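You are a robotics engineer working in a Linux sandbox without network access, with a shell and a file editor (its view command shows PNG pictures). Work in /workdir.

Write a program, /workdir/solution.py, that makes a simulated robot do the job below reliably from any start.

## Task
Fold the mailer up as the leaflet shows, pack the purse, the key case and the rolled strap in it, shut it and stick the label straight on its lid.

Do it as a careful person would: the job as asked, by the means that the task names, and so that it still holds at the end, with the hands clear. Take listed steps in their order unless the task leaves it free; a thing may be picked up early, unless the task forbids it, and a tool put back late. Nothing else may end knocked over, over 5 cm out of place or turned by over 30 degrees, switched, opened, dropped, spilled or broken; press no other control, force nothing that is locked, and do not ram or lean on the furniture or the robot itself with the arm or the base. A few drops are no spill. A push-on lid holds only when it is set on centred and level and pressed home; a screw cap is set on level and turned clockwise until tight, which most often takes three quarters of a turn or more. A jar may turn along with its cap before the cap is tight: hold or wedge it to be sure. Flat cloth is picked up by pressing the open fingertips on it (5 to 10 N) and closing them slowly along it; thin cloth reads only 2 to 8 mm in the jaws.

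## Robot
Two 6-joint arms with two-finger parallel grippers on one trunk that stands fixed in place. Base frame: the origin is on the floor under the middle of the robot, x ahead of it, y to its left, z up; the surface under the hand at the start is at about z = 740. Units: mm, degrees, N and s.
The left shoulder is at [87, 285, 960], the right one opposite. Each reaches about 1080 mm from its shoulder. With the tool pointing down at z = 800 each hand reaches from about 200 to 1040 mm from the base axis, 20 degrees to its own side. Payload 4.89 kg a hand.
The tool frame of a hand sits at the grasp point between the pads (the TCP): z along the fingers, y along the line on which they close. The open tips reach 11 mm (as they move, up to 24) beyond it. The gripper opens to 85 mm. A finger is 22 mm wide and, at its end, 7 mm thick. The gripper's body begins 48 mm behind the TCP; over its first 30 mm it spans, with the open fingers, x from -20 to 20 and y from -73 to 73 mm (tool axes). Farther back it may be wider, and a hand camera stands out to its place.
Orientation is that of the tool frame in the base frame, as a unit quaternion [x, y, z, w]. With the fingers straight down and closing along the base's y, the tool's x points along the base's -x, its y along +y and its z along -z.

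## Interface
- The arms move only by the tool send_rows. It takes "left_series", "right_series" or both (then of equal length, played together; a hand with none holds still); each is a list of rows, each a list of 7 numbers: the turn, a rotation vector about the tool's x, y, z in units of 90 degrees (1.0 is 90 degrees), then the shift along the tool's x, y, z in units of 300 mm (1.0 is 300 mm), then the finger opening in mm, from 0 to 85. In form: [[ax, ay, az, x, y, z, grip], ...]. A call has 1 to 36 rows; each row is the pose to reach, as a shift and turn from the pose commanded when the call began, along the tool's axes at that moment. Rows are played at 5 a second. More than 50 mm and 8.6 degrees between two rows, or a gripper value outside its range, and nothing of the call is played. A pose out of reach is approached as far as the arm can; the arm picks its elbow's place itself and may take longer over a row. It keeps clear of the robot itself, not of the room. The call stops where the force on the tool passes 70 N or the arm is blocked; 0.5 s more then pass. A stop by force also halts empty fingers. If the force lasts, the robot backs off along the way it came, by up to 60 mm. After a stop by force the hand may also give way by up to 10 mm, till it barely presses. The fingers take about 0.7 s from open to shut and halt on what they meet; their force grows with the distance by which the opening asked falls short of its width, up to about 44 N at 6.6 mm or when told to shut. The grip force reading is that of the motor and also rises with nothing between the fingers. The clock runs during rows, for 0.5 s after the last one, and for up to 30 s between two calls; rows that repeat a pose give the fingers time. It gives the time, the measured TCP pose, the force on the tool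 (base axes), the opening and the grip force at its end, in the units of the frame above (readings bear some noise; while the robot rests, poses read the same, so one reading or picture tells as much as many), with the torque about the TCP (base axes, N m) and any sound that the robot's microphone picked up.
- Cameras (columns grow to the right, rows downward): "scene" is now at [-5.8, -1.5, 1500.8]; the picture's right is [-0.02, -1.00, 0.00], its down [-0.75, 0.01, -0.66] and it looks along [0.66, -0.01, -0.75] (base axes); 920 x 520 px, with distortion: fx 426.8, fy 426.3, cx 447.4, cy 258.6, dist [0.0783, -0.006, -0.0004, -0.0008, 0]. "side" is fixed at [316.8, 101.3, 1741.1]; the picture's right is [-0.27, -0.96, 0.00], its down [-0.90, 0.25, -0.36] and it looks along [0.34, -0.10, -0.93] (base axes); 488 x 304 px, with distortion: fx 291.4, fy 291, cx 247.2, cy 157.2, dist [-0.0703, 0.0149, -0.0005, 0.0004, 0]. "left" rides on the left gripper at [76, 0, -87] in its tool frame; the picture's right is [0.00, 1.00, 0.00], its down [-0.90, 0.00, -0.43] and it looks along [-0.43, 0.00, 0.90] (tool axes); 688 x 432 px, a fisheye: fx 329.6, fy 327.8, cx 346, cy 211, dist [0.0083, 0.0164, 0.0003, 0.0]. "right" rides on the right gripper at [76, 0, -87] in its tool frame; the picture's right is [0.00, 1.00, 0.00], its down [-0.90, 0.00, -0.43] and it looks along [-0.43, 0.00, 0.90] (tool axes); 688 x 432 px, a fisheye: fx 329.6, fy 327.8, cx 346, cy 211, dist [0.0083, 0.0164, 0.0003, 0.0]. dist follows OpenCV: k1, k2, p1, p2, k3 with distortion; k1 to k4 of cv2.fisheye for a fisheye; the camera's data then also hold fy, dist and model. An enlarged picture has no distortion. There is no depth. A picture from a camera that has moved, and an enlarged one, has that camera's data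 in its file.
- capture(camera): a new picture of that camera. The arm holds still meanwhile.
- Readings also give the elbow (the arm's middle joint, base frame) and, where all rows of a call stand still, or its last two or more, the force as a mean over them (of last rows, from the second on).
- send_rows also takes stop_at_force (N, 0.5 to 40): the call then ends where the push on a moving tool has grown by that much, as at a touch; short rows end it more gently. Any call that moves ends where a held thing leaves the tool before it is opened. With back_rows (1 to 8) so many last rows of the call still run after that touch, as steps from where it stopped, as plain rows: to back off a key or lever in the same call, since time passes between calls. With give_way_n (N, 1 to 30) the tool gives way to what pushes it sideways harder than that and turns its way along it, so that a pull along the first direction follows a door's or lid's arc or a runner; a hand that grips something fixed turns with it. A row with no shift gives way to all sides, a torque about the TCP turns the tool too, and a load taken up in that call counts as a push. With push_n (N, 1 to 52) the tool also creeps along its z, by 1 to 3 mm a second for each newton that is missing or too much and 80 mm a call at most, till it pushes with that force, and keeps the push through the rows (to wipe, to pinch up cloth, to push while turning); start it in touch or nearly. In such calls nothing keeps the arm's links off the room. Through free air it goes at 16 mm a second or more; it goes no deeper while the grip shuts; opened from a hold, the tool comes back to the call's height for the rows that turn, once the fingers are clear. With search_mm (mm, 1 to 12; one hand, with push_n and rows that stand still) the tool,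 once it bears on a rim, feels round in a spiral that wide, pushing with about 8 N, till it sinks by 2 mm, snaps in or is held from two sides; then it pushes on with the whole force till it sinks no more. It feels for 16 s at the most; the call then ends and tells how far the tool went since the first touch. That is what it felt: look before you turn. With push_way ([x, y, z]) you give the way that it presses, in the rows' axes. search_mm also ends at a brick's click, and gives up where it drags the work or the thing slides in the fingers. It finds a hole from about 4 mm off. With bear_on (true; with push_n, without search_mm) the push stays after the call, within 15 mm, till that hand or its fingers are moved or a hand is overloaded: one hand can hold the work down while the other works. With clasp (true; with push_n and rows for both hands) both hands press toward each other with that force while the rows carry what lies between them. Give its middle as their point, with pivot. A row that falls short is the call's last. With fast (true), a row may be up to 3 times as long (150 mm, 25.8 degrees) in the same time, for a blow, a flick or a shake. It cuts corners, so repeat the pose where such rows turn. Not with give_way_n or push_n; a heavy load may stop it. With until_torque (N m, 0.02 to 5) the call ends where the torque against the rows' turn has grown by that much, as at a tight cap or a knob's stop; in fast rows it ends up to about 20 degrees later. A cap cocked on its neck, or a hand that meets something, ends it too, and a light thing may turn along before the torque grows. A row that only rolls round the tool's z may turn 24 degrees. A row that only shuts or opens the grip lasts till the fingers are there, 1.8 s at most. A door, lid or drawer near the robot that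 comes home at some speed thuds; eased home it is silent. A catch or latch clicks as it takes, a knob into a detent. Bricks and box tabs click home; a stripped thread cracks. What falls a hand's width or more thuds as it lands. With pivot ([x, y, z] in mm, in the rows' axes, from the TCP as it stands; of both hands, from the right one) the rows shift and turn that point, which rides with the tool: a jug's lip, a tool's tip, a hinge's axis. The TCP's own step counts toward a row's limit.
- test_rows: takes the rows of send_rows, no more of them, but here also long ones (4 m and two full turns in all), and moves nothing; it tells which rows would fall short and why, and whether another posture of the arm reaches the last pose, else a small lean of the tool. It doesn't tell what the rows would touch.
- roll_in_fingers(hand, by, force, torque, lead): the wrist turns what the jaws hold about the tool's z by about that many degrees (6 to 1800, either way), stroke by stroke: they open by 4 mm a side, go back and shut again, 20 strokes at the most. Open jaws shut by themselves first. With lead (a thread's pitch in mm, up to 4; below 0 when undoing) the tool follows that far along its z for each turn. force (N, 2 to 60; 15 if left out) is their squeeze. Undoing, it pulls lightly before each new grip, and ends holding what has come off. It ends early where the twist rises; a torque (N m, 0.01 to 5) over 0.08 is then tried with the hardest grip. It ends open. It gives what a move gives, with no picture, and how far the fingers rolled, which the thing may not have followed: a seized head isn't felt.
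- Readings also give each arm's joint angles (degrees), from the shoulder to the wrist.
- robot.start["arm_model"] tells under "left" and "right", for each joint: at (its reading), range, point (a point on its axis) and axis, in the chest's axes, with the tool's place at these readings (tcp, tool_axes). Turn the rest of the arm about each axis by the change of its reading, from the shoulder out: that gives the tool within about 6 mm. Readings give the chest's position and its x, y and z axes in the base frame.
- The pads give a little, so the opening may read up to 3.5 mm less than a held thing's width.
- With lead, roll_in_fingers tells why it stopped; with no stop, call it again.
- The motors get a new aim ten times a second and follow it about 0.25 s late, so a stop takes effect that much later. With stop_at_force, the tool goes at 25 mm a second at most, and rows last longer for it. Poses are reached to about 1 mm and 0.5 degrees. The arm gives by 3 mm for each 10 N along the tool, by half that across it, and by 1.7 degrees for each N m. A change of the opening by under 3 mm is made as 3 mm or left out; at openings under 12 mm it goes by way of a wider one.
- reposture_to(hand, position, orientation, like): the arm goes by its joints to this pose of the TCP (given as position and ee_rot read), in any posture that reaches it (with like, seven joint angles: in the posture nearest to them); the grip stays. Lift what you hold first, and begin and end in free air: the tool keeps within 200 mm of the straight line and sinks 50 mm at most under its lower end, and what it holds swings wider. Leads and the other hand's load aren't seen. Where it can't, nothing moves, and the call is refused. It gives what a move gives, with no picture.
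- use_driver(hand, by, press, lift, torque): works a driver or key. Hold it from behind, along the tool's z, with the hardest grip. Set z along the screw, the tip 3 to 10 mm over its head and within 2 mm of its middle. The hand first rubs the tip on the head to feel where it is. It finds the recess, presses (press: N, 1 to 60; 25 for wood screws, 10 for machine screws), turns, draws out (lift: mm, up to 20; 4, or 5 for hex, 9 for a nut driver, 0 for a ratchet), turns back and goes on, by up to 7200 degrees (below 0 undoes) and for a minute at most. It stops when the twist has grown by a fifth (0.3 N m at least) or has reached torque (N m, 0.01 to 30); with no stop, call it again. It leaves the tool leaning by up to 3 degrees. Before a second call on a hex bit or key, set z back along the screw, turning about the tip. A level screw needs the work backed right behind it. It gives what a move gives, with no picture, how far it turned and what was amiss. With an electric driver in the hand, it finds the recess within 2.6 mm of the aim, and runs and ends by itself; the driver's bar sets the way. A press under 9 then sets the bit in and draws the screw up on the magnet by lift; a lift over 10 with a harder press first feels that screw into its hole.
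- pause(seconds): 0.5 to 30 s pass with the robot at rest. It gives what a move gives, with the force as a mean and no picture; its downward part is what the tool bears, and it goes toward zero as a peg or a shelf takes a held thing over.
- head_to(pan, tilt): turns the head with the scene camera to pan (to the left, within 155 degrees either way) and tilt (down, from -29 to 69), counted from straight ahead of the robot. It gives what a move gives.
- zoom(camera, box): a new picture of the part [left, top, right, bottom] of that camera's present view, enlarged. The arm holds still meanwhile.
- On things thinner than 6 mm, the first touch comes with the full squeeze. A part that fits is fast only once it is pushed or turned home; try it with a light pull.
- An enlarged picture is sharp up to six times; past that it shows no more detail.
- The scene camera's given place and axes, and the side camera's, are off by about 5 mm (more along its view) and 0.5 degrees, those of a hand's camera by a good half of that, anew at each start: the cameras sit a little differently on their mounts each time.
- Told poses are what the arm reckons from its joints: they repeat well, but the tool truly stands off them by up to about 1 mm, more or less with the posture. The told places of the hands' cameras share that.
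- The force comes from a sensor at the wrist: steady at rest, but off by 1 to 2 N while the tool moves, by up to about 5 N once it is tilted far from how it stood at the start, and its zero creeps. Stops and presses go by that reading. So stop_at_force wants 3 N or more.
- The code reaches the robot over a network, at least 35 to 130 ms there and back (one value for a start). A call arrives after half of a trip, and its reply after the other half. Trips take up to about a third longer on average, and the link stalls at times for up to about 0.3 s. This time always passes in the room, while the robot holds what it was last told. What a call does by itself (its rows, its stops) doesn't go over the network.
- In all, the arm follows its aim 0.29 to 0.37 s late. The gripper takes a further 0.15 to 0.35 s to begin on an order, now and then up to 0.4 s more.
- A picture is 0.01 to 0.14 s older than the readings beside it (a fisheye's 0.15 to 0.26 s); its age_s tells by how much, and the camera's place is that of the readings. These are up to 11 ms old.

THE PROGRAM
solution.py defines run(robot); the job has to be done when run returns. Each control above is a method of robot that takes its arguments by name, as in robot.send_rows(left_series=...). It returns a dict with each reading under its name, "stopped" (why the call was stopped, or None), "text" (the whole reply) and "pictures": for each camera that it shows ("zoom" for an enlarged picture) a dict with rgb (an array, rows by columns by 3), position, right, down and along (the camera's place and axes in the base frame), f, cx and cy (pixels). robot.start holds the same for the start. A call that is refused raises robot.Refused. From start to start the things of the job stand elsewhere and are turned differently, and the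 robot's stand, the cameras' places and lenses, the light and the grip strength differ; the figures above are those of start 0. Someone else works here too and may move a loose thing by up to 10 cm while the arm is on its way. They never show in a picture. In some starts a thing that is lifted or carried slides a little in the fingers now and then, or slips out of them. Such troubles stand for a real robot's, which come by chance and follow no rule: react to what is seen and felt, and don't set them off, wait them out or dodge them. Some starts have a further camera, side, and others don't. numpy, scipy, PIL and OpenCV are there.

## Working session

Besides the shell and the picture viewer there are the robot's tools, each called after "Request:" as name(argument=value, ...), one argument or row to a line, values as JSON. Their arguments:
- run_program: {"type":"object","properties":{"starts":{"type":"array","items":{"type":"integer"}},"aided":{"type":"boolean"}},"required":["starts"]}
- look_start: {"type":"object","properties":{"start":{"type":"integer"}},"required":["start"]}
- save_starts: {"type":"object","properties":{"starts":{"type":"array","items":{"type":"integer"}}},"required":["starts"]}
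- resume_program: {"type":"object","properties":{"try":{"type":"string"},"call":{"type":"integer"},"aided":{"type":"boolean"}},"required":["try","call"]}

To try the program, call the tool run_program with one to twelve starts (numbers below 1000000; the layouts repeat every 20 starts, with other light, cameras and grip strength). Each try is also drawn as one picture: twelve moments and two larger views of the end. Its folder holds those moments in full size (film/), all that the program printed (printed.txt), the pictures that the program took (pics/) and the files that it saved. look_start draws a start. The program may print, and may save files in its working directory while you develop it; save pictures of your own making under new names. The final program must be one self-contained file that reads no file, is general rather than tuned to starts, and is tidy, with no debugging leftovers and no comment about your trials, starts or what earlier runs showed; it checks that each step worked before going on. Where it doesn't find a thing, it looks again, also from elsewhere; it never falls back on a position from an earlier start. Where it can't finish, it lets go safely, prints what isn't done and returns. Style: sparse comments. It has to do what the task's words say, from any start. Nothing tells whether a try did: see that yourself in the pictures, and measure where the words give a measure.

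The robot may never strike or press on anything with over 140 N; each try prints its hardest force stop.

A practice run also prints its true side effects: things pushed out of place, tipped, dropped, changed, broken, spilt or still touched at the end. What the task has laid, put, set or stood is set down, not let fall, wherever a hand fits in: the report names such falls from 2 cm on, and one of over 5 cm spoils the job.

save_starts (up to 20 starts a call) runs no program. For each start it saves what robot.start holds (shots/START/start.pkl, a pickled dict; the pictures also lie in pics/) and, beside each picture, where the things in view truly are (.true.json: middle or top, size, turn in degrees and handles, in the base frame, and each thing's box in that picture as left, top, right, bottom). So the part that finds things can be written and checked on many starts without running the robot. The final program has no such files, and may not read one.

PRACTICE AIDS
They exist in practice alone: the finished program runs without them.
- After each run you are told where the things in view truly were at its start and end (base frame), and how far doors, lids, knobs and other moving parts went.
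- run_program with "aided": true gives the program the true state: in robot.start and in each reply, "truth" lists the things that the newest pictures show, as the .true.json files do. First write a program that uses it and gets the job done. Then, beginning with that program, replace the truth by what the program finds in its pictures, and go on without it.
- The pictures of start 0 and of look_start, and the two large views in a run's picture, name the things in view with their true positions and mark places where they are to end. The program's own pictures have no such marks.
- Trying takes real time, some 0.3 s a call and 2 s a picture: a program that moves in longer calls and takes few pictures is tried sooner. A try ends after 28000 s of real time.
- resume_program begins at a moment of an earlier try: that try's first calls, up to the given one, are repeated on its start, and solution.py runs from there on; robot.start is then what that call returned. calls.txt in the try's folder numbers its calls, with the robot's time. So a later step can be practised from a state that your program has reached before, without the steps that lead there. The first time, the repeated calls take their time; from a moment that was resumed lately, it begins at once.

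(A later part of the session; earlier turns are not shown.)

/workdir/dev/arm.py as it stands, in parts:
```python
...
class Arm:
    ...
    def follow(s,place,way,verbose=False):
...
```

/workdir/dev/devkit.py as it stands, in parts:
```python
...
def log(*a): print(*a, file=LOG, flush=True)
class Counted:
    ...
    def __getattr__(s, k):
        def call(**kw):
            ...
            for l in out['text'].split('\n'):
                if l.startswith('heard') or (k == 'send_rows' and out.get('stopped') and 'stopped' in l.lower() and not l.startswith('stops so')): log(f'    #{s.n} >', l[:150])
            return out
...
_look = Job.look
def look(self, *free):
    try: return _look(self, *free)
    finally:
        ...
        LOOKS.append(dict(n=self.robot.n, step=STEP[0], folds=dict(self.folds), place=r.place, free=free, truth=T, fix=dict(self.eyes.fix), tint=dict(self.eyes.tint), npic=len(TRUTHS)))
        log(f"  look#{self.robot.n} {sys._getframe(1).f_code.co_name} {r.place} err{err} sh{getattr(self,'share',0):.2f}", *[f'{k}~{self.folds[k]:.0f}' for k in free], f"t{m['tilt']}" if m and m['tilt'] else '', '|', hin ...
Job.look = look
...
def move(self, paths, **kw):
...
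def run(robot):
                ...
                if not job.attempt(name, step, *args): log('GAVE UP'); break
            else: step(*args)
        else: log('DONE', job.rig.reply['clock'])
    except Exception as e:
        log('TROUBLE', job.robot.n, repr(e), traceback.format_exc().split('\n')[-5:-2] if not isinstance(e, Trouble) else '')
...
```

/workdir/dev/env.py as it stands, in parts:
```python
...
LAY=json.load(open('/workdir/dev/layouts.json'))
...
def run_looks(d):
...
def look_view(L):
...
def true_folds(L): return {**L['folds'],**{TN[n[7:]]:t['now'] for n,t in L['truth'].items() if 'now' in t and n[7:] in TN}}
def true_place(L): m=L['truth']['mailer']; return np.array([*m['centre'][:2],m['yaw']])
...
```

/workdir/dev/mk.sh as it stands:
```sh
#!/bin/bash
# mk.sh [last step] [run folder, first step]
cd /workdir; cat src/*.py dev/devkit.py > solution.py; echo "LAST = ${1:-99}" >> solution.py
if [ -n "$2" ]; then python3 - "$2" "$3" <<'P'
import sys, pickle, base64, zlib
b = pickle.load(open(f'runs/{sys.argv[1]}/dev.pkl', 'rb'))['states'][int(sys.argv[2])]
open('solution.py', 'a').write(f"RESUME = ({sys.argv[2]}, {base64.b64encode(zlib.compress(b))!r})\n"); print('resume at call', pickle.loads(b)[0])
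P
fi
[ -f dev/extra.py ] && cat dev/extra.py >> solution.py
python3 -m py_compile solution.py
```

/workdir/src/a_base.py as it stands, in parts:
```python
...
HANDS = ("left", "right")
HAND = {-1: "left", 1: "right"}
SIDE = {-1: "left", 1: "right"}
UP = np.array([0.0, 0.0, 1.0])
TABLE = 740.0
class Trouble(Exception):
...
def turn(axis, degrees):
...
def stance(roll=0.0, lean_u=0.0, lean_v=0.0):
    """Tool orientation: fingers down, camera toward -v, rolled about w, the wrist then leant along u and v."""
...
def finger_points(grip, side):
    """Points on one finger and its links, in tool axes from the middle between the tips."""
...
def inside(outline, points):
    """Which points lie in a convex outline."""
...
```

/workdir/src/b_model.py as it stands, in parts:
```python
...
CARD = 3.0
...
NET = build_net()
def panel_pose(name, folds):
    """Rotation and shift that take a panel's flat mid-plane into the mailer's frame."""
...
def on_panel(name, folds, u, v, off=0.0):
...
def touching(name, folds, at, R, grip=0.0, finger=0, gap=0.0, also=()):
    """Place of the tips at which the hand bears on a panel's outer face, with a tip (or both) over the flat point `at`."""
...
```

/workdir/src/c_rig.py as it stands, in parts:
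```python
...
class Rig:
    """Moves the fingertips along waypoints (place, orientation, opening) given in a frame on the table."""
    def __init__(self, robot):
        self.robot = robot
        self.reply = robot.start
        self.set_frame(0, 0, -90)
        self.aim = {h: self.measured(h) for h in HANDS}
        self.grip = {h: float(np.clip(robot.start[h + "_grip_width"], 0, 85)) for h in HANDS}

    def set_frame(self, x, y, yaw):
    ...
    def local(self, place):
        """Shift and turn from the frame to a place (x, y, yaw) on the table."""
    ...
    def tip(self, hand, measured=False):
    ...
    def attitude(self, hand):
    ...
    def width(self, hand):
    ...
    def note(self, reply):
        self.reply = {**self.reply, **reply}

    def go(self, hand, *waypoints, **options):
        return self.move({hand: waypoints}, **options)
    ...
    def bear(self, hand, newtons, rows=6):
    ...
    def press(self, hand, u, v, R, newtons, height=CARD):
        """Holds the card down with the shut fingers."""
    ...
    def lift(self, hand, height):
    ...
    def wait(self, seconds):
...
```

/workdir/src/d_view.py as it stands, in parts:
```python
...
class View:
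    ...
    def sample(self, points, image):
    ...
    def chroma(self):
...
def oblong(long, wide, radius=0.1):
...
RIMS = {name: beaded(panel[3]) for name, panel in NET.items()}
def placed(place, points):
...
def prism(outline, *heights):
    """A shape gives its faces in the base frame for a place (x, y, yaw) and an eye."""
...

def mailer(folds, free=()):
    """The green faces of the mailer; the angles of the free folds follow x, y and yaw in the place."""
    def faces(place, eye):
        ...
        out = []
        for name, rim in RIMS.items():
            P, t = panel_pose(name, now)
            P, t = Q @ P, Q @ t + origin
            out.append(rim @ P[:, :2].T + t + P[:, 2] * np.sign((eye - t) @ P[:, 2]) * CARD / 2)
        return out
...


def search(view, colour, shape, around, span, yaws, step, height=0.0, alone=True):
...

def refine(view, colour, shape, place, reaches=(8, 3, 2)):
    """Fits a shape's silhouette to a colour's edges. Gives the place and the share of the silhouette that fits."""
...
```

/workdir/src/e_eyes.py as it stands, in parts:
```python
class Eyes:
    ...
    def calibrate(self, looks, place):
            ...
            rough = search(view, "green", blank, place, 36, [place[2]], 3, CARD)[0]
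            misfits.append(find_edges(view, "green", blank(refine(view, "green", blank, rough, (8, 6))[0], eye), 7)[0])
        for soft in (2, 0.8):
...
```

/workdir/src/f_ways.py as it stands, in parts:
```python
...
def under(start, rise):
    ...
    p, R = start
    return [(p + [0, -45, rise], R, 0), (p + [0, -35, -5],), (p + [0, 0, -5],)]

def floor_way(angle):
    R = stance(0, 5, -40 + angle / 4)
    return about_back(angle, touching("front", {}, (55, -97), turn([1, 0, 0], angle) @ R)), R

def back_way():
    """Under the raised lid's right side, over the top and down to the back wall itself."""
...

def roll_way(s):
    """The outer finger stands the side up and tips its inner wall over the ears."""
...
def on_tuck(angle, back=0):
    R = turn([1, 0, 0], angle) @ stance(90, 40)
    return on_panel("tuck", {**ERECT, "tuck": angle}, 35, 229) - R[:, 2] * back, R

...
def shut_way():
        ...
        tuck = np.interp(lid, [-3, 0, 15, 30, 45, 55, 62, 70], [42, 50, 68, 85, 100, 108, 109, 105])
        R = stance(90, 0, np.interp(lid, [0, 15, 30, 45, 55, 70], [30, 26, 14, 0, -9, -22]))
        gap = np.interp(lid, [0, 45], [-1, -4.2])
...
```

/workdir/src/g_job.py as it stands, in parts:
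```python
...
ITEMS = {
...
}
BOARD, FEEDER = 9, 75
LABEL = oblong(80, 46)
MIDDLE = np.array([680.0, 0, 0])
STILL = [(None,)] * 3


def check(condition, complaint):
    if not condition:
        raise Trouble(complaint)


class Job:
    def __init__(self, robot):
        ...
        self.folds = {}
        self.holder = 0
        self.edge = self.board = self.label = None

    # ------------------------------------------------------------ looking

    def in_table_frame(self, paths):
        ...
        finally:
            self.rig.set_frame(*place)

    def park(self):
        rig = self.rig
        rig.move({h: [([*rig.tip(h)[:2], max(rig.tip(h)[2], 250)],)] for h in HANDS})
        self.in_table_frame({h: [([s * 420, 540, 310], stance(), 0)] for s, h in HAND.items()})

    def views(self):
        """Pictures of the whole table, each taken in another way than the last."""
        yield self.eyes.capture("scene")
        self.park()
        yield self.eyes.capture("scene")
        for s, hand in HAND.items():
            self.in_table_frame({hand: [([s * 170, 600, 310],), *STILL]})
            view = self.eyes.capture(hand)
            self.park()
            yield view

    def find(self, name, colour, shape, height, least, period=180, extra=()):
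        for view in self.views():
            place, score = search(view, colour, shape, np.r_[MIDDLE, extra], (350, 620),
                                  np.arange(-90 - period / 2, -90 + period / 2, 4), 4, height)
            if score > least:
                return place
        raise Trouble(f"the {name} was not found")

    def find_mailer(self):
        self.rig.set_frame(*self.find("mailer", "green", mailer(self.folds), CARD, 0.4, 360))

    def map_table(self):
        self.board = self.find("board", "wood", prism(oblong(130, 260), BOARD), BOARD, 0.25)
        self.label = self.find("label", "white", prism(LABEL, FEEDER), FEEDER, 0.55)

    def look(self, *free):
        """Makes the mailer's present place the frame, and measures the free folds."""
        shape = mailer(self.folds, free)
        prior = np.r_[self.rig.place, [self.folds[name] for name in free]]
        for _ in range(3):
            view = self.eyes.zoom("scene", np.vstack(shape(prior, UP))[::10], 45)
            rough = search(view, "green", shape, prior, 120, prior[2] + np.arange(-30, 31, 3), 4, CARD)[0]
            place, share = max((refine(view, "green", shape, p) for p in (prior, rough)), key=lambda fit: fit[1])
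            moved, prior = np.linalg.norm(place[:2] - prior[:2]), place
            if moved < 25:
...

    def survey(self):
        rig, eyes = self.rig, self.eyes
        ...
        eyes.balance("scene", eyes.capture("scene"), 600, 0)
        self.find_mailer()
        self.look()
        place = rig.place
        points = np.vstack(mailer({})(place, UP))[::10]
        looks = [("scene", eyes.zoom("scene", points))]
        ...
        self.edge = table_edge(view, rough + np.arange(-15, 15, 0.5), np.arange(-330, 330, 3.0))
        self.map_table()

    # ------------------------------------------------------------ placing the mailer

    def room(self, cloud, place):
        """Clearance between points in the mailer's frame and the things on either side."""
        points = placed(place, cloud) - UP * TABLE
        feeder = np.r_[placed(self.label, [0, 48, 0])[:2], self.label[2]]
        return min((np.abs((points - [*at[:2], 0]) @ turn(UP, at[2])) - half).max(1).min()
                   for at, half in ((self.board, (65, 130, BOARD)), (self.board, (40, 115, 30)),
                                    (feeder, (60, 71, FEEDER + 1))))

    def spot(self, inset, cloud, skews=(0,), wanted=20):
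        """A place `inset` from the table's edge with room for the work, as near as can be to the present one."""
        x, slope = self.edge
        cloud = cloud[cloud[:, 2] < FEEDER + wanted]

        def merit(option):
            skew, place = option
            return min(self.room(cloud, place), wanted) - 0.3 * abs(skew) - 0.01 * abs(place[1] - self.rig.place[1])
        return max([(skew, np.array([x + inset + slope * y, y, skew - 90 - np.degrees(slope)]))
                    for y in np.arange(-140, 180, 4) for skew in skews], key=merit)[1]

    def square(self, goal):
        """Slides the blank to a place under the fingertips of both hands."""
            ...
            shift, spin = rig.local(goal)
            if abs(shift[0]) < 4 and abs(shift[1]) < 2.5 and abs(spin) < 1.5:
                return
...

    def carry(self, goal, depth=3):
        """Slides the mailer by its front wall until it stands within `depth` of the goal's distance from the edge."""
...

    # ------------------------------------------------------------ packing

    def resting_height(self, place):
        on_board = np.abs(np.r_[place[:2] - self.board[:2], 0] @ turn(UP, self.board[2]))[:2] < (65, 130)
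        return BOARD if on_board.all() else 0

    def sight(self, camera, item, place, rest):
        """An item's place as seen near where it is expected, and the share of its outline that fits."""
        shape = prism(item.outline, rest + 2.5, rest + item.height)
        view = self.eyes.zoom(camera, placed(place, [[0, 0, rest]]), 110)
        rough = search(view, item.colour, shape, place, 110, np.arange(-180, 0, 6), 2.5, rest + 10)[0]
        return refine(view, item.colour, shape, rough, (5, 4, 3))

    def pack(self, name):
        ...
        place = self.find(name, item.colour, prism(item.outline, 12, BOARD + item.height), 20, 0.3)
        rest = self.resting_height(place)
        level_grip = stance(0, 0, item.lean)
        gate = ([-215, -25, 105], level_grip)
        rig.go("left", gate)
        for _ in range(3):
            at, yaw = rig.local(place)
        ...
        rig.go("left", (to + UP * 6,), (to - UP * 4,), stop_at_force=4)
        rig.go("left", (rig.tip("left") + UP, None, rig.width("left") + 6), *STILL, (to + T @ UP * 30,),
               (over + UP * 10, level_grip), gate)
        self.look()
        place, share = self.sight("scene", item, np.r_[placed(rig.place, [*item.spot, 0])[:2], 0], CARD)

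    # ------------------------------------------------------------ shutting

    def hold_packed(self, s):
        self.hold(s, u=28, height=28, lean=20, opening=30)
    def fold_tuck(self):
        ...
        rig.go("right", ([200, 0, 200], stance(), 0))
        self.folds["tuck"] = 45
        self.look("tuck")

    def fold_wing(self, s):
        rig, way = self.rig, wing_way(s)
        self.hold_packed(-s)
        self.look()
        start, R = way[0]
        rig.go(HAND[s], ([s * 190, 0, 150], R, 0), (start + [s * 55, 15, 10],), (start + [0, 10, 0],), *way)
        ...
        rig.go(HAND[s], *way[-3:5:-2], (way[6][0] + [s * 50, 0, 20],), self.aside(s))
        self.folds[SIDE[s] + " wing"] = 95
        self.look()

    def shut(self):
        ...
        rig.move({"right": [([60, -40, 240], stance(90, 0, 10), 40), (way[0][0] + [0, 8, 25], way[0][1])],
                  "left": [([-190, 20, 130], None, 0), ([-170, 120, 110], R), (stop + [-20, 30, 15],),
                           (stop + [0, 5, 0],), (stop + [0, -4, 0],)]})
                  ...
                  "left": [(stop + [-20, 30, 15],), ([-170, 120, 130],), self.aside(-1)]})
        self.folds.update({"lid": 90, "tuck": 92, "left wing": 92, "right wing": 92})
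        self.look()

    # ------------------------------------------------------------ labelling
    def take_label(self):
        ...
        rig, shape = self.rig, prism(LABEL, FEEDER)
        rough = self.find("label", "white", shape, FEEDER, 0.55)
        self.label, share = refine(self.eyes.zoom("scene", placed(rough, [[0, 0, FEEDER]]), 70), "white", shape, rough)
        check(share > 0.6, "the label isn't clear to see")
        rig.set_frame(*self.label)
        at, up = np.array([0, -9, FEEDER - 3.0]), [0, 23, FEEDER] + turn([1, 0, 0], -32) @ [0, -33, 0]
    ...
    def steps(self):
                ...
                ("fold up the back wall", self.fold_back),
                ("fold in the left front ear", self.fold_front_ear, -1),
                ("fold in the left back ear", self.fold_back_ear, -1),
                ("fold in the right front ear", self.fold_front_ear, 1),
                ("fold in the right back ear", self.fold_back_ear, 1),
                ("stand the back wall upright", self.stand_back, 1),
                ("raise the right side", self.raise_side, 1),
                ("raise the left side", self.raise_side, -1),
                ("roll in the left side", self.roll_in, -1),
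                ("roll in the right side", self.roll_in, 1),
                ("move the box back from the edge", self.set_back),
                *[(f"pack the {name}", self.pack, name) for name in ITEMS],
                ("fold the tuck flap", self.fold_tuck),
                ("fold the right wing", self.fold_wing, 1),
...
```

```bash
cd /workdir; cat > dev/t15.py <<'E'
exec(open('/workdir/dev/clear.py').read()); exec(open('/workdir/src/d_view.py').read()); exec(open('/workdir/src/f_ways.py').read())
for leans in ([30, 26, 14, 0, -9, -22],[14,14,10,0,-9,-22]):
    out=[]
    for lid in (-3,5,15,25,30,35,45,55):
        tuck = np.interp(lid, [-3, 0, 15, 30, 45, 55, 62, 70], [42, 50, 68, 85, 100, 108, 109, 105])
        R = stance(90, 0, np.interp(lid, [0, 15, 30, 45, 55, 70], leans)); f={**ERECT, "lid": lid, "tuck": tuck}
        p=touching("tuck", f, (0, 242.6), R, 40, 1, np.interp(lid, [0, 45], [-1, -4.2]))
        W=finger_points(40,-1)@R.T+p; P,t=panel_pose('lid',f); L=(W-t)@P; k=inside(NET['lid'][3],L[:,:2])
        out.append(f"{lid}:{-L[k,2].max()-1.5:.1f}" if k.any() else f'{lid}:-')
    print(*out)
E
python3 dev/t15.py
python3 - <<'E'
import re
s=open('/workdir/src/f_ways.py').read()
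s=s.replace('''    return [(p + [0, -45, rise], R, 0), (p + [0, -35, -5],), (p + [0, 0, -5],)]''','''    return [(p + [0, -36, rise], R, 0), (p + [0, -32, 0], R), (p + [0, 0, -5], R)]''')
s=s.replace("R = stance(0, 5, -40 + angle / 4)","R = stance(0, -10 + angle / 6, -36 + angle / 5)")
s=s.replace('''def back_way():''','''def front_way():
    return sweep("front", "front", np.r_[0:146:8, 151], (50, -97),
                 lambda a: stance(0, np.interp(a, [0, 90], [-10, 8]), np.interp(a, [0, 90, 110, 160], [-36, -40, -40, -25])))


def back_way():''')
s=s.replace('''def roll_way(s):''','''def raise_way(s):
    way = sweep(SIDE[s] + " inner", SIDE[s] + " outer", np.r_[0:91:7.5, 94],
                lambda a: (s * np.interp(a, [0, 60], [175, 189]), np.interp(a, [0, 60], [-37, -39])),
                lambda a: stance(0, s * np.interp(a, [0, 60], [-12, 0]), np.interp(a, [0, 60], [-36, -40])))
    return [*under(way[0], 70), *way, *way[-3:4:-2], (way[4][0] + [s * 20, -40, 10], way[4][1])]


def roll_way(s):''')
s=s.replace('''    R = turn([1, 0, 0], angle) @ stance(90, 40)
    return on_panel("tuck", {**ERECT, "tuck": angle}, 35, 229) - R[:, 2] * back, R''','''    """Jaws on the tuck flap. The lid yields backward as the flap comes down, which keeps the wrist off the table."""
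    lid = np.interp(angle, [45, 92], [0, -11])
    R = turn([1, 0, 0], lid + angle) @ stance(90, 40)
    return on_panel("tuck", {**ERECT, "lid": lid, "tuck": angle}, 35, 229) - R[:, 2] * back, R''')
s=s.replace("[30, 26, 14, 0, -9, -22]","[14, 14, 10, 0, -9, -22]")
open('/workdir/src/f_ways.py','w').write(s)

s=open('/workdir/src/d_view.py').read()
s=s.replace('''def mailer(folds, free=()):''','''def mailer(folds, free=(), panels=tuple(NET)):''')
s=s.replace('''        for name, rim in RIMS.items():
            P, t = panel_pose(name, now)
            P, t = Q @ P, Q @ t + origin
            out.append(rim @ P''','''        for name in panels:
            P, t = panel_pose(name, now)
            P, t = Q @ P, Q @ t + origin
            out.append(RIMS[name] @ P''')
a=s.index('def refine(')
s=s[:a]+'''def refine(view, colour, shapes, place, reaches=(8, 3, 2)):
    """Fits the silhouettes of shapes to a colour's edges. Gives their place and the share of them that fits."""
    def errors(at):
        return np.concatenate([misfit(view, shape(at, view.position)) for shape, misfit in zip(shapes, misfits)])

    place = np.array(place, float)
    for reach in reaches:
        misfits, counts = zip(*(find_edges(view, colour, shape(place, view.position), reach) for shape in shapes))
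        place += solve(lambda d: errors(place + d), 0 * place, 0 * place + 0.1, reach / 3)
    return place, np.sum(np.abs(errors(place)) < 1.2) / sum(counts)


def fold_angle(view, place, folds, name):
    """The angle at which a panel's brown cut edge shows, or None."""
    scale = view.focal[0] / np.linalg.norm(placed(place, UP) - view.position)
    redness = cv2.GaussianBlur(view.chroma()[..., 0], (0, 0), 0.6 * scale)
    lines = cv2.morphologyEx(redness, cv2.MORPH_TOPHAT, np.ones((2 * int(3 * scale) + 1,) * 2, np.uint8))
    lines = cv2.GaussianBlur(np.minimum(lines, 0.4), (0, 0), scale)
    rim = RIMS[name]
    along = np.roll(rim, -1, 0) - rim
    rim = rim[(np.abs(along[:, 0]) > np.abs(along[:, 1])) & (np.abs(rim[:, 1]) > abs(rim[:, 1].mean()))]
    angles = np.arange(-40, 130, 2)
    poses = [panel_pose(name, {**folds, name: angle}) for angle in angles]
    scores = [view.sample(placed(place, rim @ P[:, :2].T + t), lines).mean() for P, t in poses]
    return angles[np.argmax(scores)] if max(scores) > 0.07 else None
'''
open('/workdir/src/d_view.py','w').write(s)
s=open('/workdir/src/e_eyes.py').read()
s=s.replace('''            misfits.append(find_edges(view, "green", blank(refine(view, "green", blank, rough, (8, 6))[0], eye), 7)[0])''','''            rough = refine(view, "green", [blank], rough, (8, 6))[0]
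            misfits.append(find_edges(view, "green", blank(rough, eye), 7)[0])''')
open('/workdir/src/e_eyes.py','w').write(s)
E
cat > dev/t16.py <<'E'
exec(open('/workdir/dev/env.py').read())
import sys
for d in ['058_start0','058_start1','058_start19']:
  out=[];ang=[]
  for L in run_looks(d):
    if L['step']<2 or 'mailer' not in L['truth']: continue
    v=look_view(L); F={k:(90 if k=='front' else x) for k,x in L['folds'].items()}; T=true_folds(L)
    free=[n for n in('back','tuck',*L['free']) if n in F]; free=list(dict.fromkeys(free))
    if 'front' in F and 'left inner' not in F: free.append('front')
    shapes=[mailer(F,free)]+([mailer(F,free,['front'])] if 'front' in F else [])
    p,sh=refine(v,'green',shapes,np.r_[L['place'],[F[n] for n in free]]); tp=true_place(L)
    out.append(f"{L['n']}:{p[0]-tp[0]:.1f},{p[1]-tp[1]:.1f},{p[2]-tp[2]:.1f} {sh:.2f}")
    name={2:'front',4:'left front ear',5:'left back ear',6:'right front ear',7:'right back ear',17:'tuck',18:'right wing',19:'left wing'}.get(L['step'])
    if name: ang.append(f"{L['n']} {name}={fold_angle(v,p,{**F,**dict(zip(free,p[3:]))},name)}")
  print(d,' | '.join(out)); print('; '.join(ang))
E
python3 dev/t16.py
```

```text
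-3:- 5:10.5 15:4.4 25:1.7 30:0.7 35:0.4 45:0.5 55:0.9
-3:- 5:- 15:9.3 25:4.8 30:2.7 35:1.8 45:0.5 55:0.9
058_start0 55:-0.3,0.7,0.7 0.83 | 63:0.2,1.4,0.3 0.56 | 71:-0.1,1.0,0.7 0.63 | 73:-0.1,1.1,0.7 0.61 | 76:0.3,0.6,0.6 0.57 | 79:0.6,0.2,0.4 0.52 | 82:0.6,0.9,0.4 0.60 | 85:0.4,0.7,0.5 0.74 | 88:-0.2,0.2,0.8 0.54 | 90:0.3,0.8,0.1 0.53 | 93:0.9,0.4,0.3 0.59 | 95:0.8,0.5,0.3 0.59 | 97:0.8,0.6,0.3 0.64 | 99:0.6,0.5,0.3 0.60 | 102:0.7,0.6,0.2 0.78 | 105:0.5,0.2,0.5 0.59 | 111:0.6,0.9,0.2 0.61 | 114:0.5,0.7,0.3 0.81 | 122:1.6,0.5,0.9 0.61 | 124:1.2,0.9,0.6 0.56 | 126:0.2,0.7,0.0 0.70 | 137:0.6,0.4,0.1 0.69 | 139:0.7,0.6,0.0 0.68 | 150:0.7,0.3,0.0 0.69 | 152:0.7,0.4,0.1 0.70 | 163:0.7,0.4,0.0 0.70 | 166:0.7,0.4,0.1 0.70 | 168:-0.0,0.4,0.4 0.56 | 172:0.1,-0.4,0.4 0.59 | 173:-0.0,-0.6,0.4 0.60 | 177:-0.1,-0.5,0.4 0.53 | 180:0.0,0.0,0.4 0.71 | 182:0.7,0.5,-0.1 0.53 | 186:0.6,-0.1,-0.1 0.50 | 188:0.7,-0.1,-0.0 0.62
55 front=None; 63 front=86; 73 left front ear=-8; 76 left front ear=-8; 79 left front ear=84; 82 left back ear=86; 85 right front ear=-8; 88 right front ear=86; 90 right back ear=None; 93 right back ear=86; 166 tuck=-2; 168 tuck=-2; 172 tuck=42; 173 right wing=0; 177 right wing=96; 180 left wing=-2; 182 left wing=-2; 186 left wing=94
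058_start1 62:0.6,0.8,-0.2 0.89 | 70:0.1,0.7,0.5 0.57 | 78:0.2,0.6,0.6 0.71 | 80:0.1,0.7,0.6 0.72 | 83:0.9,-0.2,0.4 0.57 | 86:1.4,0.1,0.2 0.57 | 89:1.0,0.2,0.3 0.61 | 92:1.0,0.5,0.3 0.78 | 95:1.1,-0.2,0.1 0.58 | 98:1.2,0.4,0.4 0.67 | 100:1.0,0.6,0.4 0.67 | 102:1.9,0.8,0.5 0.63 | 105:1.3,0.5,0.3 0.78 | 108:1.4,-0.7,-0.4 0.60 | 114:1.4,0.1,-0.8 0.62 | 117:1.1,0.1,-0.6 0.81 | 124:1.5,0.5,0.6 0.70 | 126:0.6,0.6,0.1 0.69 | 128:0.6,0.9,-0.2 0.88 | 139:0.6,1.0,-0.2 0.86 | 141:0.6,1.0,-0.2 0.87 | 155:0.1,0.3,-0.4 0.88 | 157:0.1,0.3,-0.4 0.88 | 171:0.0,0.2,-0.4 0.87 | 174:0.1,0.2,-0.4 0.88 | 176:0.3,0.1,0.4 0.70
62 front=None; 70 front=86; 80 left front ear=-6; 83 left front ear=-6; 86 left front ear=84; 89 left back ear=84; 92 right front ear=-8; 95 right front ear=86; 98 right back ear=84; 174 tuck=-2; 176 tuck=-2
058_start19 55:0.4,0.4,-0.4 0.85 | 63:0.3,0.9,-0.4 0.61 | 71:0.6,0.5,-0.2 0.64 | 73:0.5,0.5,-0.2 0.65 | 76:0.8,-0.1,0.2 0.59 | 79:1.0,-0.1,0.2 0.54 | 82:0.9,-0.2,0.2 0.64 | 85:1.1,-0.1,0.3 0.78 | 88:0.8,0.0,0.1 0.57 | 90:0.8,0.3,0.2 0.61 | 93:0.4,0.4,0.2 0.64 | 95:0.5,0.4,0.2 0.64 | 97:1.0,0.7,0.2 0.62 | 100:0.8,0.7,0.1 0.80 | 103:0.5,-0.6,0.5 0.59 | 110:1.3,0.7,0.1 0.64 | 113:0.7,0.6,0.2 0.83 | 121:0.6,-0.5,0.6 0.67 | 123:0.9,0.1,0.2 0.62 | 125:1.0,0.4,-0.1 0.80 | 136:0.5,0.6,-0.1 0.80 | 138:0.5,0.3,-0.1 0.81 | 152:0.9,0.6,-0.1 0.80 | 154:0.8,0.3,-0.1 0.83
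55 front=None; 63 front=86; 73 left front ear=-8; 76 left front ear=-8; 79 left front ear=84; 82 left back ear=86; 85 right front ear=-8; 88 right front ear=86; 90 right back ear=None; 93 right back ear=86
```

```bash
cd /workdir; python3 - <<'E'
s=open('src/g_job.py').read()
def between(a,b,new):
    global s
    i=s.index(a); j=s.index(b,i); s=s[:i]+new+s[j:]
between('BOARD, FEEDER','def check','''BOARD, FEEDER = 9, 75
LABEL = oblong(80, 46)
# name: colour, shape, height at which it is sought, least score
THINGS = {"board": ("wood", prism(oblong(130, 260), BOARD), BOARD, 0.25),
          "label": ("white", prism(LABEL, FEEDER), FEEDER, 0.55),
          **{name: (item.colour, prism(item.outline, BOARD + 3, BOARD + item.height), 20, 0.33)
             for name, item in ITEMS.items()}}
STILL = [(None,)] * 3


''')
between('        self.holder = 0\n','    # ------------------------------------------------------------ looking','''        self.locked = set()
        self.holder = 0
        self.edge = None
        self.places = {}

''')
between('    def park(self)','    def survey','''    def park(self):
        rig = self.rig
        rig.move({h: [([*rig.tip(h)[:2], max(rig.tip(h)[2], 240)],)] for h in HANDS})
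        self.in_table_frame({h: [([s * 420, 540, 310], stance(), 0)] for s, h in HAND.items()})

    def views(self):
        """Pictures of the whole table, each taken from another place than the last."""
        yield self.eyes.capture("scene")
        for s, hand in HAND.items():
            self.in_table_frame({hand: [([s * 170, 600, 310], stance(), 85), *STILL]})
            view = self.eyes.capture(hand)
            self.park()
            yield view

    def find(self, name, colour, shape, height, least, yaws=np.arange(-180, 0, 4)):
        for view in self.views():
            place, score = search(view, colour, shape, np.array([680, 0, 0]), (350, 620), yaws, 4, height)
            if score > least:
                return place
        raise Trouble(f"the {name} is nowhere to be seen")

    def find_all(self, names):
        self.park()
        self.rig.set_frame(*self.find("mailer", "green", mailer(self.folds), CARD, 0.4, np.arange(-180, 180, 4)))
        self.look()
        self.places = {name: self.find(name, *THINGS[name]) for name in names}

    def look(self):
        """Makes the mailer's present place the frame, and measures those of its big folds that are still loose."""
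        free = [name for name in ("front", "back", "left outer", "right outer", "tuck", "lid")
                if name in self.folds and name not in self.locked]
        shapes = [mailer(self.folds, free), *[mailer(self.folds, free, ["front"])] * ("front" in self.folds)]
        prior = np.r_[self.rig.place, [self.folds[name] for name in free]]
        for _ in range(3):
            view = self.eyes.zoom("scene", np.vstack(shapes[0](prior, UP))[::10], 45)
            rough = search(view, "green", shapes[0], prior, 120, prior[2] + np.arange(-30, 31, 3), 4, CARD)[0]
            place, share = max((refine(view, "green", shapes, p) for p in (prior, rough)), key=lambda fit: fit[1])
            moved, prior = np.linalg.norm(place[:2] - prior[:2]), place
            if moved < 25:
                break
        self.share = share
        check(share > 0.3, "the mailer doesn't look as it should")
        self.rig.set_frame(*place[:3])
        self.folds.update(zip(free, place[3:]))
        return view

    def expect(self, name, usual, least):
        """Checks that a fold has stayed, by its cut edge."""
        self.folds[name] = usual
        angle = fold_angle(self.look(), self.rig.place, self.folds, name)
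        self.angle = angle
        check(angle is not None and angle >= least, f"the {name} fold hasn't stayed")

''')
between('''        self.find_mailer()
        self.look()''','        place = rig.place\n','''        self.find_all(())
''')
s=s.replace("        self.map_table()\n","        self.find_all(THINGS)\n")
between('    def room(self','    def square','''    def room(self, cloud, place):
        """Clearance between points in the mailer's frame and the things on either side."""
        points, board, label = placed(place, cloud) - UP * TABLE, self.places["board"], self.places["label"]
        feeder = np.r_[placed(label, [0, 48, 0])[:2], label[2]]
        return min((np.abs((points - [*at[:2], 0]) @ turn(UP, at[2])) - half).max(1).min()
                   for at, half in ((board, (65, 130, BOARD)), (board, (40, 115, 30)), (feeder, (60, 71, FEEDER + 1))))

    def spot(self, inset, way, wanted, near, skews=(0,)):
        """A place `inset` from the table's edge and close to y = `near` with room for the mailer and a hand's way."""
        x, slope = self.edge
        cloud = np.vstack([card_points(self.folds), swept(way)])
        cloud = cloud[cloud[:, 2] < FEEDER + wanted]

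        def merit(option):
            skew, place = option
            return min(self.room(cloud, place), wanted) - 0.3 * abs(skew) - 0.02 * abs(place[1] - near)
        return max([(skew, np.array([x + inset + slope * y, y, skew - 90 - np.degrees(slope)]))
                    for y in np.arange(-140, 180, 4) for skew in skews], key=merit)[1]

''')
between('    def square','        rig = self.rig\n        for _ in range(7)','''    def square(self):
        """Slides the blank under the fingertips of both hands until its front wall overhangs the table's edge."""
''')
s=s.replace('''        rig = self.rig
        for _ in range(7):
''','''        rig = self.rig
        goal = self.spot(80.5, back_way()[:8], 20, np.clip(rig.place[1], -30, 90))
        for _ in range(7):
''')
s=s.replace("if abs(shift[0]) < 4 and abs(shift[1]) < 2.5 and abs(spin) < 1.5:","if abs(shift[0]) < 7 and abs(shift[1]) < 3 and abs(spin) < 1.5:")
between('    def carry','    # ------------------------------------------------------------ packing','''    def carry(self, goal):
        """Slides the mailer along by its front wall."""
        rig, s = self.rig, self.holder
        for _ in range(4):
            shift, spin = rig.local(goal)
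            if abs(shift[0]) < 6 and abs(shift[1]) < 3 and abs(spin) < 2.5:
                return
            Q = turn(UP, spin)
            slipped = rig.move({h: [(shift + Q @ rig.tip(h), Q @ rig.attitude(h)), *STILL[1:]] for h in HANDS},
                               step=20, swing=4, carrying=True)
            check(not slipped and rig.width(HAND[s]) > 0.8, "the mailer slipped from the fingers")
            rig.set_frame(*goal)
            self.look()
        raise Trouble("the mailer doesn't follow the hand")

    def make_room(self, s, way, near=None, skews=(0,)):
        """Has the other hand hold the mailer at the table's edge, where one hand can go a way."""
        self.hold(-s)
        self.carry(self.spot(26.5, way, 14, self.rig.place[1] if near is None else near, skews))

    # ------------------------------------------------------------ folding

    def crease_back(self):
        """The lid can't be picked off the table, so the floor is tipped up instead and then rocked down."""
        rig = self.rig
        self.square()
        rig.go("right", *under(floor_way(0), 95)[:2])
        rig.press("left", -20, 88, stance(-90, -10, 16), 25)
        rig.go("right", under(floor_way(0), 0)[2], *map(floor_way, np.r_[0:86:5, 88, 80:29:-10]),
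               (floor_way(30)[0] + [0, -50, 0],))
        rig.lift("left", 110)
        rig.go("left", ([-45, 35, 110], stance()),
               *[(about_back(a, np.array([-45, 22, CARD])) + UP * (3 + 9 * np.sin(np.radians(a))),)
                 for a in np.r_[56:-1:-7, 0]])
        rig.bear("left", 25)
        rig.lift("left", 70)
        rig.move({h: [self.aside(s)] for s, h in HAND.items()})
        self.folds["back"] = 35
        self.look()
        check(self.folds["back"] > 29, "the back crease hasn't taken")

    def fold_front(self):
        rig, way = self.rig, front_way()
        self.square()
        rig.go("right", *under(way[0], 70)[:2])
        rig.press("left", -45, 22, stance(0, -12), 40)
        rig.go("right", under(way[0], 0)[2], *way)
        rig.wait(10)
        rig.go("right", *way[-2:7:-2], (way[7][0] + [0, -30, 30],), ([130, -100, 130], stance(0, 20, -20)))
        rig.lift("left", 90)
        self.expect("front", 86, 76)

    def fold_back(self):
        rig, way = self.rig, back_way()
        start, R = way[0]
        rig.go("right", ([170, 0, 170], R), ([170, 100, 170],), (start + [70, 0, 50],))
        rig.press("left", -175, 0, stance(-90, -12), 35)
        rig.go("right", (start + [35, 0, 0],), *way)
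        rig.wait(12)
        rig.go("right", *way[-4:17:-1], *way[15:5:-2], (way[7][0] + [90, 0, 20],), ([200, -20, 170], stance()),
               self.aside(1))
        rig.lift("left", 110)
        self.folds["back"] = 88
        self.look()
        check(self.folds["back"] > 80, "the back wall doesn't stand")

    def fold_front_ear(self, s):
        way = front_ear_way(s)
        self.make_room(s, way)
        self.rig.go(HAND[s], *way, self.aside(s))
        self.expect(SIDE[s] + " front ear", 85, 72)

    def fold_back_ear(self, s):
        self.make_room(s, back_ear_way(s, 85), skews=(-12, -6, 0, 6, 12))
        self.rig.go(HAND[s], *back_ear_way(s, min(self.folds["back"], 88) - 2), self.aside(s))
        self.expect(SIDE[s] + " back ear", 85, 72)

    def stand_back(self, s):
        """Folding its ears leans the back wall out; it is pressed upright again by a wing."""
        self.hold(-s)
        R = stance(0, 25 * s)
        way = sweep(SIDE[s] + " wing", "back", np.r_[min(self.folds["back"], 85) - 15:88:6, 88], (s * 114, 180), R)
        out = way[0][0] + [s * 55, 0, 10]
        self.rig.go(HAND[s], ([s * 175, 20, 125], R), (out,), *way, *way[-3::-2], (out,), ([s * 175, 20, 125],),
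                    self.aside(s))
        self.look()
        check(81 < self.folds["back"] < 93, "the back wall isn't upright")

    def raise_side(self, s):
        # Where the table is near, the wrist clears its own shoulder only close to the middle.
        near = s * max(s * self.rig.place[1], 425 - self.edge[0])
        self.make_room(s, raise_way(s), near)
        self.rig.go(HAND[s], *raise_way(s), self.aside(s))
        self.folds[SIDE[s] + " outer"] = 38
        self.look()
        check(self.folds[SIDE[s] + " outer"] > 31, "the side hasn't stayed up")

    def roll_in(self, s):
        rig, hand = self.rig, HAND[s]
        self.make_room(s, roll_way(s))
        rig.clicks = 0
        rig.go(hand, *roll_way(s))
        rig.go(hand, astride(s, 44, -3, 10, out=97), astride(s, 36, -7, 22, out=96), astride(s, 26, -12, 32),
               astride(s, 17.5, -14, 35), (None,), step=5, swing=3)
        rig.go(hand, astride(s, 13, 0, 30), astride(s, 13, 0, 24), astride(s, 9.5, 0, 24, 7), *STILL[1:],
               step=5, swing=3)
        rig.go(hand, astride(s, 9.5, 0, 53, 7), step=3)
        rig.go(hand, astride(s, 9.5, 0, 46, 7), astride(s, 9.5, 0, 46, 24), (None,), astride(s, 9.5, 0, -25, 24))
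        check(rig.clicks, "the tabs haven't clicked home")
        rig.go(hand, ([s * 86, 0, 75], stance(0, 8 * s), 0), ([s * 86, 0, 61],), (None,))
        rig.go(hand, *STILL * 10, push_n=20, push_way=-UP)
        rig.go(hand, (rig.tip(hand) + UP * 40,), self.aside(s))
        side = [name for name in ERECT if name.startswith(SIDE[s])]
        self.folds.update(dict.fromkeys(["front", *side], 90))
        self.locked.update(["front", *side])
        self.look()

    def set_back(self):
        self.hold(self.holder or 1)
        self.carry(self.spot(max(80, 500 - self.edge[0]), wing_way(-1) + wing_way(1), 45, 0))
        self.release()
        self.find_all(self.places)

''')
between('    def resting_height','    def sight','''    def resting_height(self, place):
        board = self.places["board"]
        if (np.abs(np.r_[place[:2] - board[:2], 0] @ turn(UP, board[2]))[:2] < (65, 130)).all():
            return BOARD
        return CARD if (np.abs(self.rig.local(place)[0][:2]) < (85, 53)).all() else 0

''')
s=s.replace("return refine(view, item.colour, shape, rough, (5, 4, 3))","return refine(view, item.colour, [shape], rough, (5, 4, 3))")
between('''        self.look()
        place = self.find(name, item''','        rest = self.resting','''        place = self.places[name]
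''')
s=s.replace('''        rig.go("left", gate)
        for _''','''        rig.go("left", (gate[0] + UP * 40, level_grip))
        for _''')
s=s.replace('''        rig.go("left", (rig.tip("left") + UP, None, rig.width("left") + 6), *STILL, (to + T @ UP * 30,),
               (over + UP * 10, level_grip), gate)
        self.look()
        place, share = self.sight("scene", item, np.r_[placed(rig.place, [*item.spot, 0])[:2], 0], CARD)
''','''        rig.go("left", (rig.tip("left") + UP, None, rig.width("left") + 6), *STILL, (to + T @ UP * 30,),
               (over + UP * 10, level_grip), (None, None, 85), *STILL[1:])
        place, share = self.sight("left", item, np.r_[placed(rig.place, [*item.spot, 0])[:2], 0], CARD)
        self.seen = rig.local(place), share
        rig.go("left", gate)
        self.look()
        del self.places[name]
''')
s=s.replace('''        self.folds["tuck"] = 45
        self.look("tuck")
''','''        self.expect("tuck", 42, 33)
''')
s=s.replace('''        self.folds[SIDE[s] + " wing"] = 95
        self.look()
''','''        self.expect(SIDE[s] + " wing", 95, 90)
''')
s=s.replace('''        self.hold_packed(-s)
        self.look()
''','''        self.hold_packed(-s)
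        self.look()
''')
s=s.replace('''        self.folds.update({"lid": 90, "tuck": 92, "left wing": 92, "right wing": 92})
        self.look()
''','''        self.folds.update({"back": 90, "lid": 90, "tuck": 92, "left wing": 92, "right wing": 92})
        self.locked.update(["back", "tuck"])
        self.expect("front", 90, 80)
        check(self.folds["lid"] > 85, "the lid isn't down")
''')
s=s.replace('''        rough = self.find("label", "white", shape, FEEDER, 0.55)
        self.label, share = refine(self.eyes.zoom("scene", placed(rough, [[0, 0, FEEDER]]), 70), "white", shape, rough)
''','''        rough = self.find("label", *THINGS["label"])
        place, share = refine(self.eyes.zoom("scene", placed(rough, [[0, 0, FEEDER]]), 70), "white", [shape], rough)
''').replace("rig.set_frame(*self.label)","rig.set_frame(*place)")
s=s.replace('''        self.look()
        box = rig.place''','''        self.park()
        self.look()
        box = rig.place''')
i=s.index('                ("fold in the left front ear"'); j=s.index('                ("move the box back')
s=s[:i]+'''                ("fold in the right front ear", self.fold_front_ear, 1),
                ("fold in the right back ear", self.fold_back_ear, 1),
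                ("fold in the left front ear", self.fold_front_ear, -1),
                ("fold in the left back ear", self.fold_back_ear, -1),
                ("stand the back wall upright", self.stand_back, -1),
                ("raise the left side", self.raise_side, -1),
                ("raise the right side", self.raise_side, 1),
                ("roll in the right side", self.roll_in, 1),
                ("roll in the left side", self.roll_in, -1),
'''+s[j:]
open('src/g_job.py','w').write(s)
s=open('src/c_rig.py').read()
s=s.replace('''        self.reply = {**self.reply, **reply}
''','''        self.reply = {**self.reply, **reply}
        self.clicks += sum(line.count("click") for line in reply["text"].splitlines() if line.startswith("heard"))
''').replace('''        self.reply = robot.start
''','''        self.reply = robot.start
        self.clicks = 0
''')
open('src/c_rig.py','w').write(s)
s=open('dev/devkit.py').read()
s=s.replace('''def look(self, *free):
    try: return _look(self, *free)''','''def look(self):
    free = [n for n in ("front", "back", "left outer", "right outer", "tuck", "lid") if n in self.folds and n not in self.locked]
    try: return _look(self)''').replace("*[f'{k}~{self.folds[k]:.0f}' for k in free]","*[f'{k[0]}~{self.folds[k]:.0f}' for k in free]")
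s=s.replace("if l.startswith('heard') or (k","if l.startswith('heard') or 'short' in l or (k").replace("l[:150])","l[:230 if 'short' in l else 90])")
s=s.replace("            else: step(*args)\n","            else: step(*args)\n            log('  end', *[(k, job.__dict__.pop(k)) for k in ('angle', 'seen') if k in job.__dict__])\n")
open('dev/devkit.py','w').write(s)
E
dev/mk.sh; cat > dev/t11.py <<'E'
exec(open('/workdir/dev/arm.py').read())
import sys
def seg(p,a,b):
    t=np.clip((p-a)@(b-a)/((b-a)@(b-a)),0,1); return np.linalg.norm(p-a-t*(b-a))
def chk(s,place,way):
    a=Arm(HAND[s]); res=a.follow(place,[([s*200,-80,130],stance()),*way])[1:]
    e=max(r[1] for r in res); lim=min(np.minimum(r[0]-a.rng[:,0],a.rng[:,1]-r[0]).min() for r in res); el=min(r[0][2] for r in res); low=min(r[2][3][2] for r in res)-740
    return ('!%.0f'%e if e>1 else '')+(' lim%.0f'%lim if lim<12 else '')+(' el%.0f'%el if el<25 else '')+(' low%.0f'%low if low<100 else '')
for k in range(20):
    L=LAY[str(k)]; T=L['T']; j=Job.__new__(Job); j.rig=Rig.__new__(Rig); j.folds={}
    P=lambda n:np.array([*T[n]['centre'][:2],T[n]['yaw']])
    j.places={'board':P('order board'),'label':P('label')}; j.edge=(round((L['xe']-35)/50)*50+35-1.5,0); j.rig.set_frame(*P('mailer'))
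    out=[]
    def st(tag,inset,way,wanted,near=None,sk=(0,)):
        g=j.spot(inset,way,wanted,j.rig.place[1] if near is None else near,sk); c=np.vstack([card_points(j.folds),swept(way)])
        out.append(f'{tag} {g[1]:.0f}'+(f'{g[2]+90:+.0f}' if g[2]!=-90 else '')+(f' r{j.room(c,g):.0f}' if j.room(c,g)<wanted-1 else '')); j.rig.set_frame(*g); return g
    g=st('A',80.5,back_way()[:8],20,np.clip(j.rig.place[1],-30,90)); out[-1]+=chk(1,g,[([170,100,170],back_way()[0][1]),*back_way()])
    j.folds=dict(WALLS)
    for s in(1,-1):
        st('fe',26.5,front_ear_way(s),14); g=st('be',26.5,back_ear_way(s,85),14,None,(-12,-6,0,6,12))
    for s in(-1,1):
        st('up',26.5,raise_way(s),14,s*max(s*j.rig.place[1],425-j.edge[0])); j.folds[SIDE[s]+' outer']=38
    for s in(1,-1): st('ro',26.5,roll_way(s),14); j.folds.update({n:90 for n in ERECT if n.startswith(SIDE[s])})
    g=st('C',max(80,500-j.edge[0]),wing_way(-1)+wing_way(1),45,0)
    way=shut_way(); R=stance(-90,-32,38); stop=touching("back", ERECT, (0, 90), R)
    out+=['tuck'+chk(1,g,[on_tuck(0,75),*map(on_tuck,(0,50,92))]),'shut'+chk(1,g,[([60,-40,240],stance(90,0,10)),(way[0][0]+[0,8,25],way[0][1]),*way[::4]]),'stop'+chk(-1,g,[([-170,120,110],R),(stop+[-20,30,15],),(stop,)]),'wing'+chk(1,g,[(wing_way(1)[0][0]+[55,15,10],wing_way(1)[0][1])])+chk(-1,g,[(wing_way(-1)[0][0]+[-55,15,10],wing_way(-1)[0][1])])]
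    print(k,j.edge[0]+1.5,'|'.join(out))
E
python3 dev/t11.py
```

```text
0 535.0 A 40|fe 40|be 52+6|fe 52|be 48|up 48|up 48|ro 48|ro 48|C 0|tuck low94|shut|stop|wing
1 585.0 A 88|fe 88|be 88|fe 88|be 88|up 88|up 88|ro 88|ro 88|C 32|tuck low94|shut el19|stop el14|wing
2 485.0 A -32|fe -32|be -32|fe -32|be -32|up -32|up -32|ro -32|ro -32|C 0|tuck low94|shut|stop|wing
3 435.0 A -8|fe -8|be -8|fe -8|be -8|up -8|up -8|ro -8|ro -8|C 0|tuck lim12 low94|shut|stop|wing
4 435.0 A 60|fe 60|be 88|fe 88|be 88|up 8|up 8|ro 8|ro 8|C 4|tuck low94|shut|stop|wing
5 435.0 A 16|fe 16|be 60|fe 60|be 56|up 8|up 8|ro 8|ro 8|C 0|tuck lim12 low94|shut|stop|wing
6 485.0 A 0|fe 0|be 0|fe 0|be 0|up 0|up 0|ro 0|ro 0|C 0|tuck low94|shut|stop|wing
7 485.0 A 20|fe 20|be 36|fe 36|be 36|up 36|up 36|ro 36|ro 36|C 0|tuck low94|shut|stop|wing
8 585.0 A -32|fe -32|be -32|fe -32|be -32|up -32|up -32|ro -32|ro -32|C 0|tuck low94|shut|stop lim9 el11|wing
9 435.0 A 68|fe 68|be 108|fe 108|be 108|up 8|up 8|ro 8|ro 8|C 24|tuck low94|shut|stop|wing
10 485.0 A 36|fe 36|be 36|fe 36|be 36|up 36|up 36|ro 36|ro 36|C 0|tuck low94|shut|stop|wing
11 485.0 A 88|fe 88|be 112|fe 112|be 112|up 60|up 60|ro 60|ro 60|C 28|tuck low94|shut|stop|wing
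12 385.0 A -24|fe -24|be -24|fe -24|be -24|up -40|up 40|ro 40|ro 40|C 0|tuck lim10 low94|shut|stop|wing
13 485.0 A 0|fe 0|be 0|fe 0|be 0|up 0|up 0|ro 0|ro 0|C 0|tuck low94|shut|stop|wing
14 585.0 A 68|fe 68|be 84|fe 84|be 84|up 84|up 84|ro 84|ro 84|C 8|tuck low94|shut|stop lim10 el12|wing
15 485.0 A 44|fe 44|be 64|fe 64|be 64|up 60|up 60|ro 60|ro 60|C 16|tuck low94|shut|stop|wing
16 385.0 A -60|fe -60|be -60|fe -60|be -60|up -60|up 24|ro 24|ro 24|C 0|tuck lim10 low94|shut|stop|wing
17 485.0 A -32|fe -32|be -24|fe -24|be -24|up -24|up -24|ro -24|ro -24|C 0|tuck low94|shut|stop|wing
18 435.0 A 72|fe 72|be 72|fe 72|be 72|up 8|up 8|ro 8|ro 8|C 0|tuck lim12 low94|shut|stop|wing
19 535.0 A -24|fe -24|be 24|fe 24|be -4|up -4|up -4|ro -4|ro -4|C 0|tuck low94|shut|stop|wing
```

```bash
cd /workdir; sed -i 's/max(80, 500 - self.edge\[0\]), wing_way(-1) + wing_way(1), 45, 0)/max(70, 500 - self.edge[0]), wing_way(-1) + wing_way(1), 45, 10)/; s/stop + \[-20, 30, 15\]/stop + [-25, 22, 15]/g' src/g_job.py; dev/mk.sh
cat > dev/sum.py <<'E'
import sys,glob,re
for d in sorted(glob.glob(f'/workdir/runs/{sys.argv[1]}_*')):
    L=open(d+'/log.txt').read().split('\n'); E=[[abs(float(x)) for x in m.split()] for m in re.findall(r'err\[([^\]]*)\]','\n'.join(L[3:]))]
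    print('##',d.split('/')[-1],'max err',[max(c) for c in zip(*E)],'min share',min(re.findall(r' sh([\d.]+)','\n'.join(L)) or ['-']))
    print(' '.join(re.findall(r"angle', (?:np.int64\()?(\w+)",'\n'.join(L))))
    step=''
    for i,l in enumerate(L):
        if l.startswith('=='): step=l
        if re.search('TROUBLE|GAVE|DONE|short|thud|Trying|limit|blocked|seen',l): print(' ',step[3:22],'|',re.sub(r'array|np.float64','',l)[:260])
    h=[l for l in L if 'liw' in l and 'riw' in l or 'lwt' in l and 'rwt' in l]
    if h: print('  ',h[-1].split('|')[-1])
E
```

```text
(no output)
```

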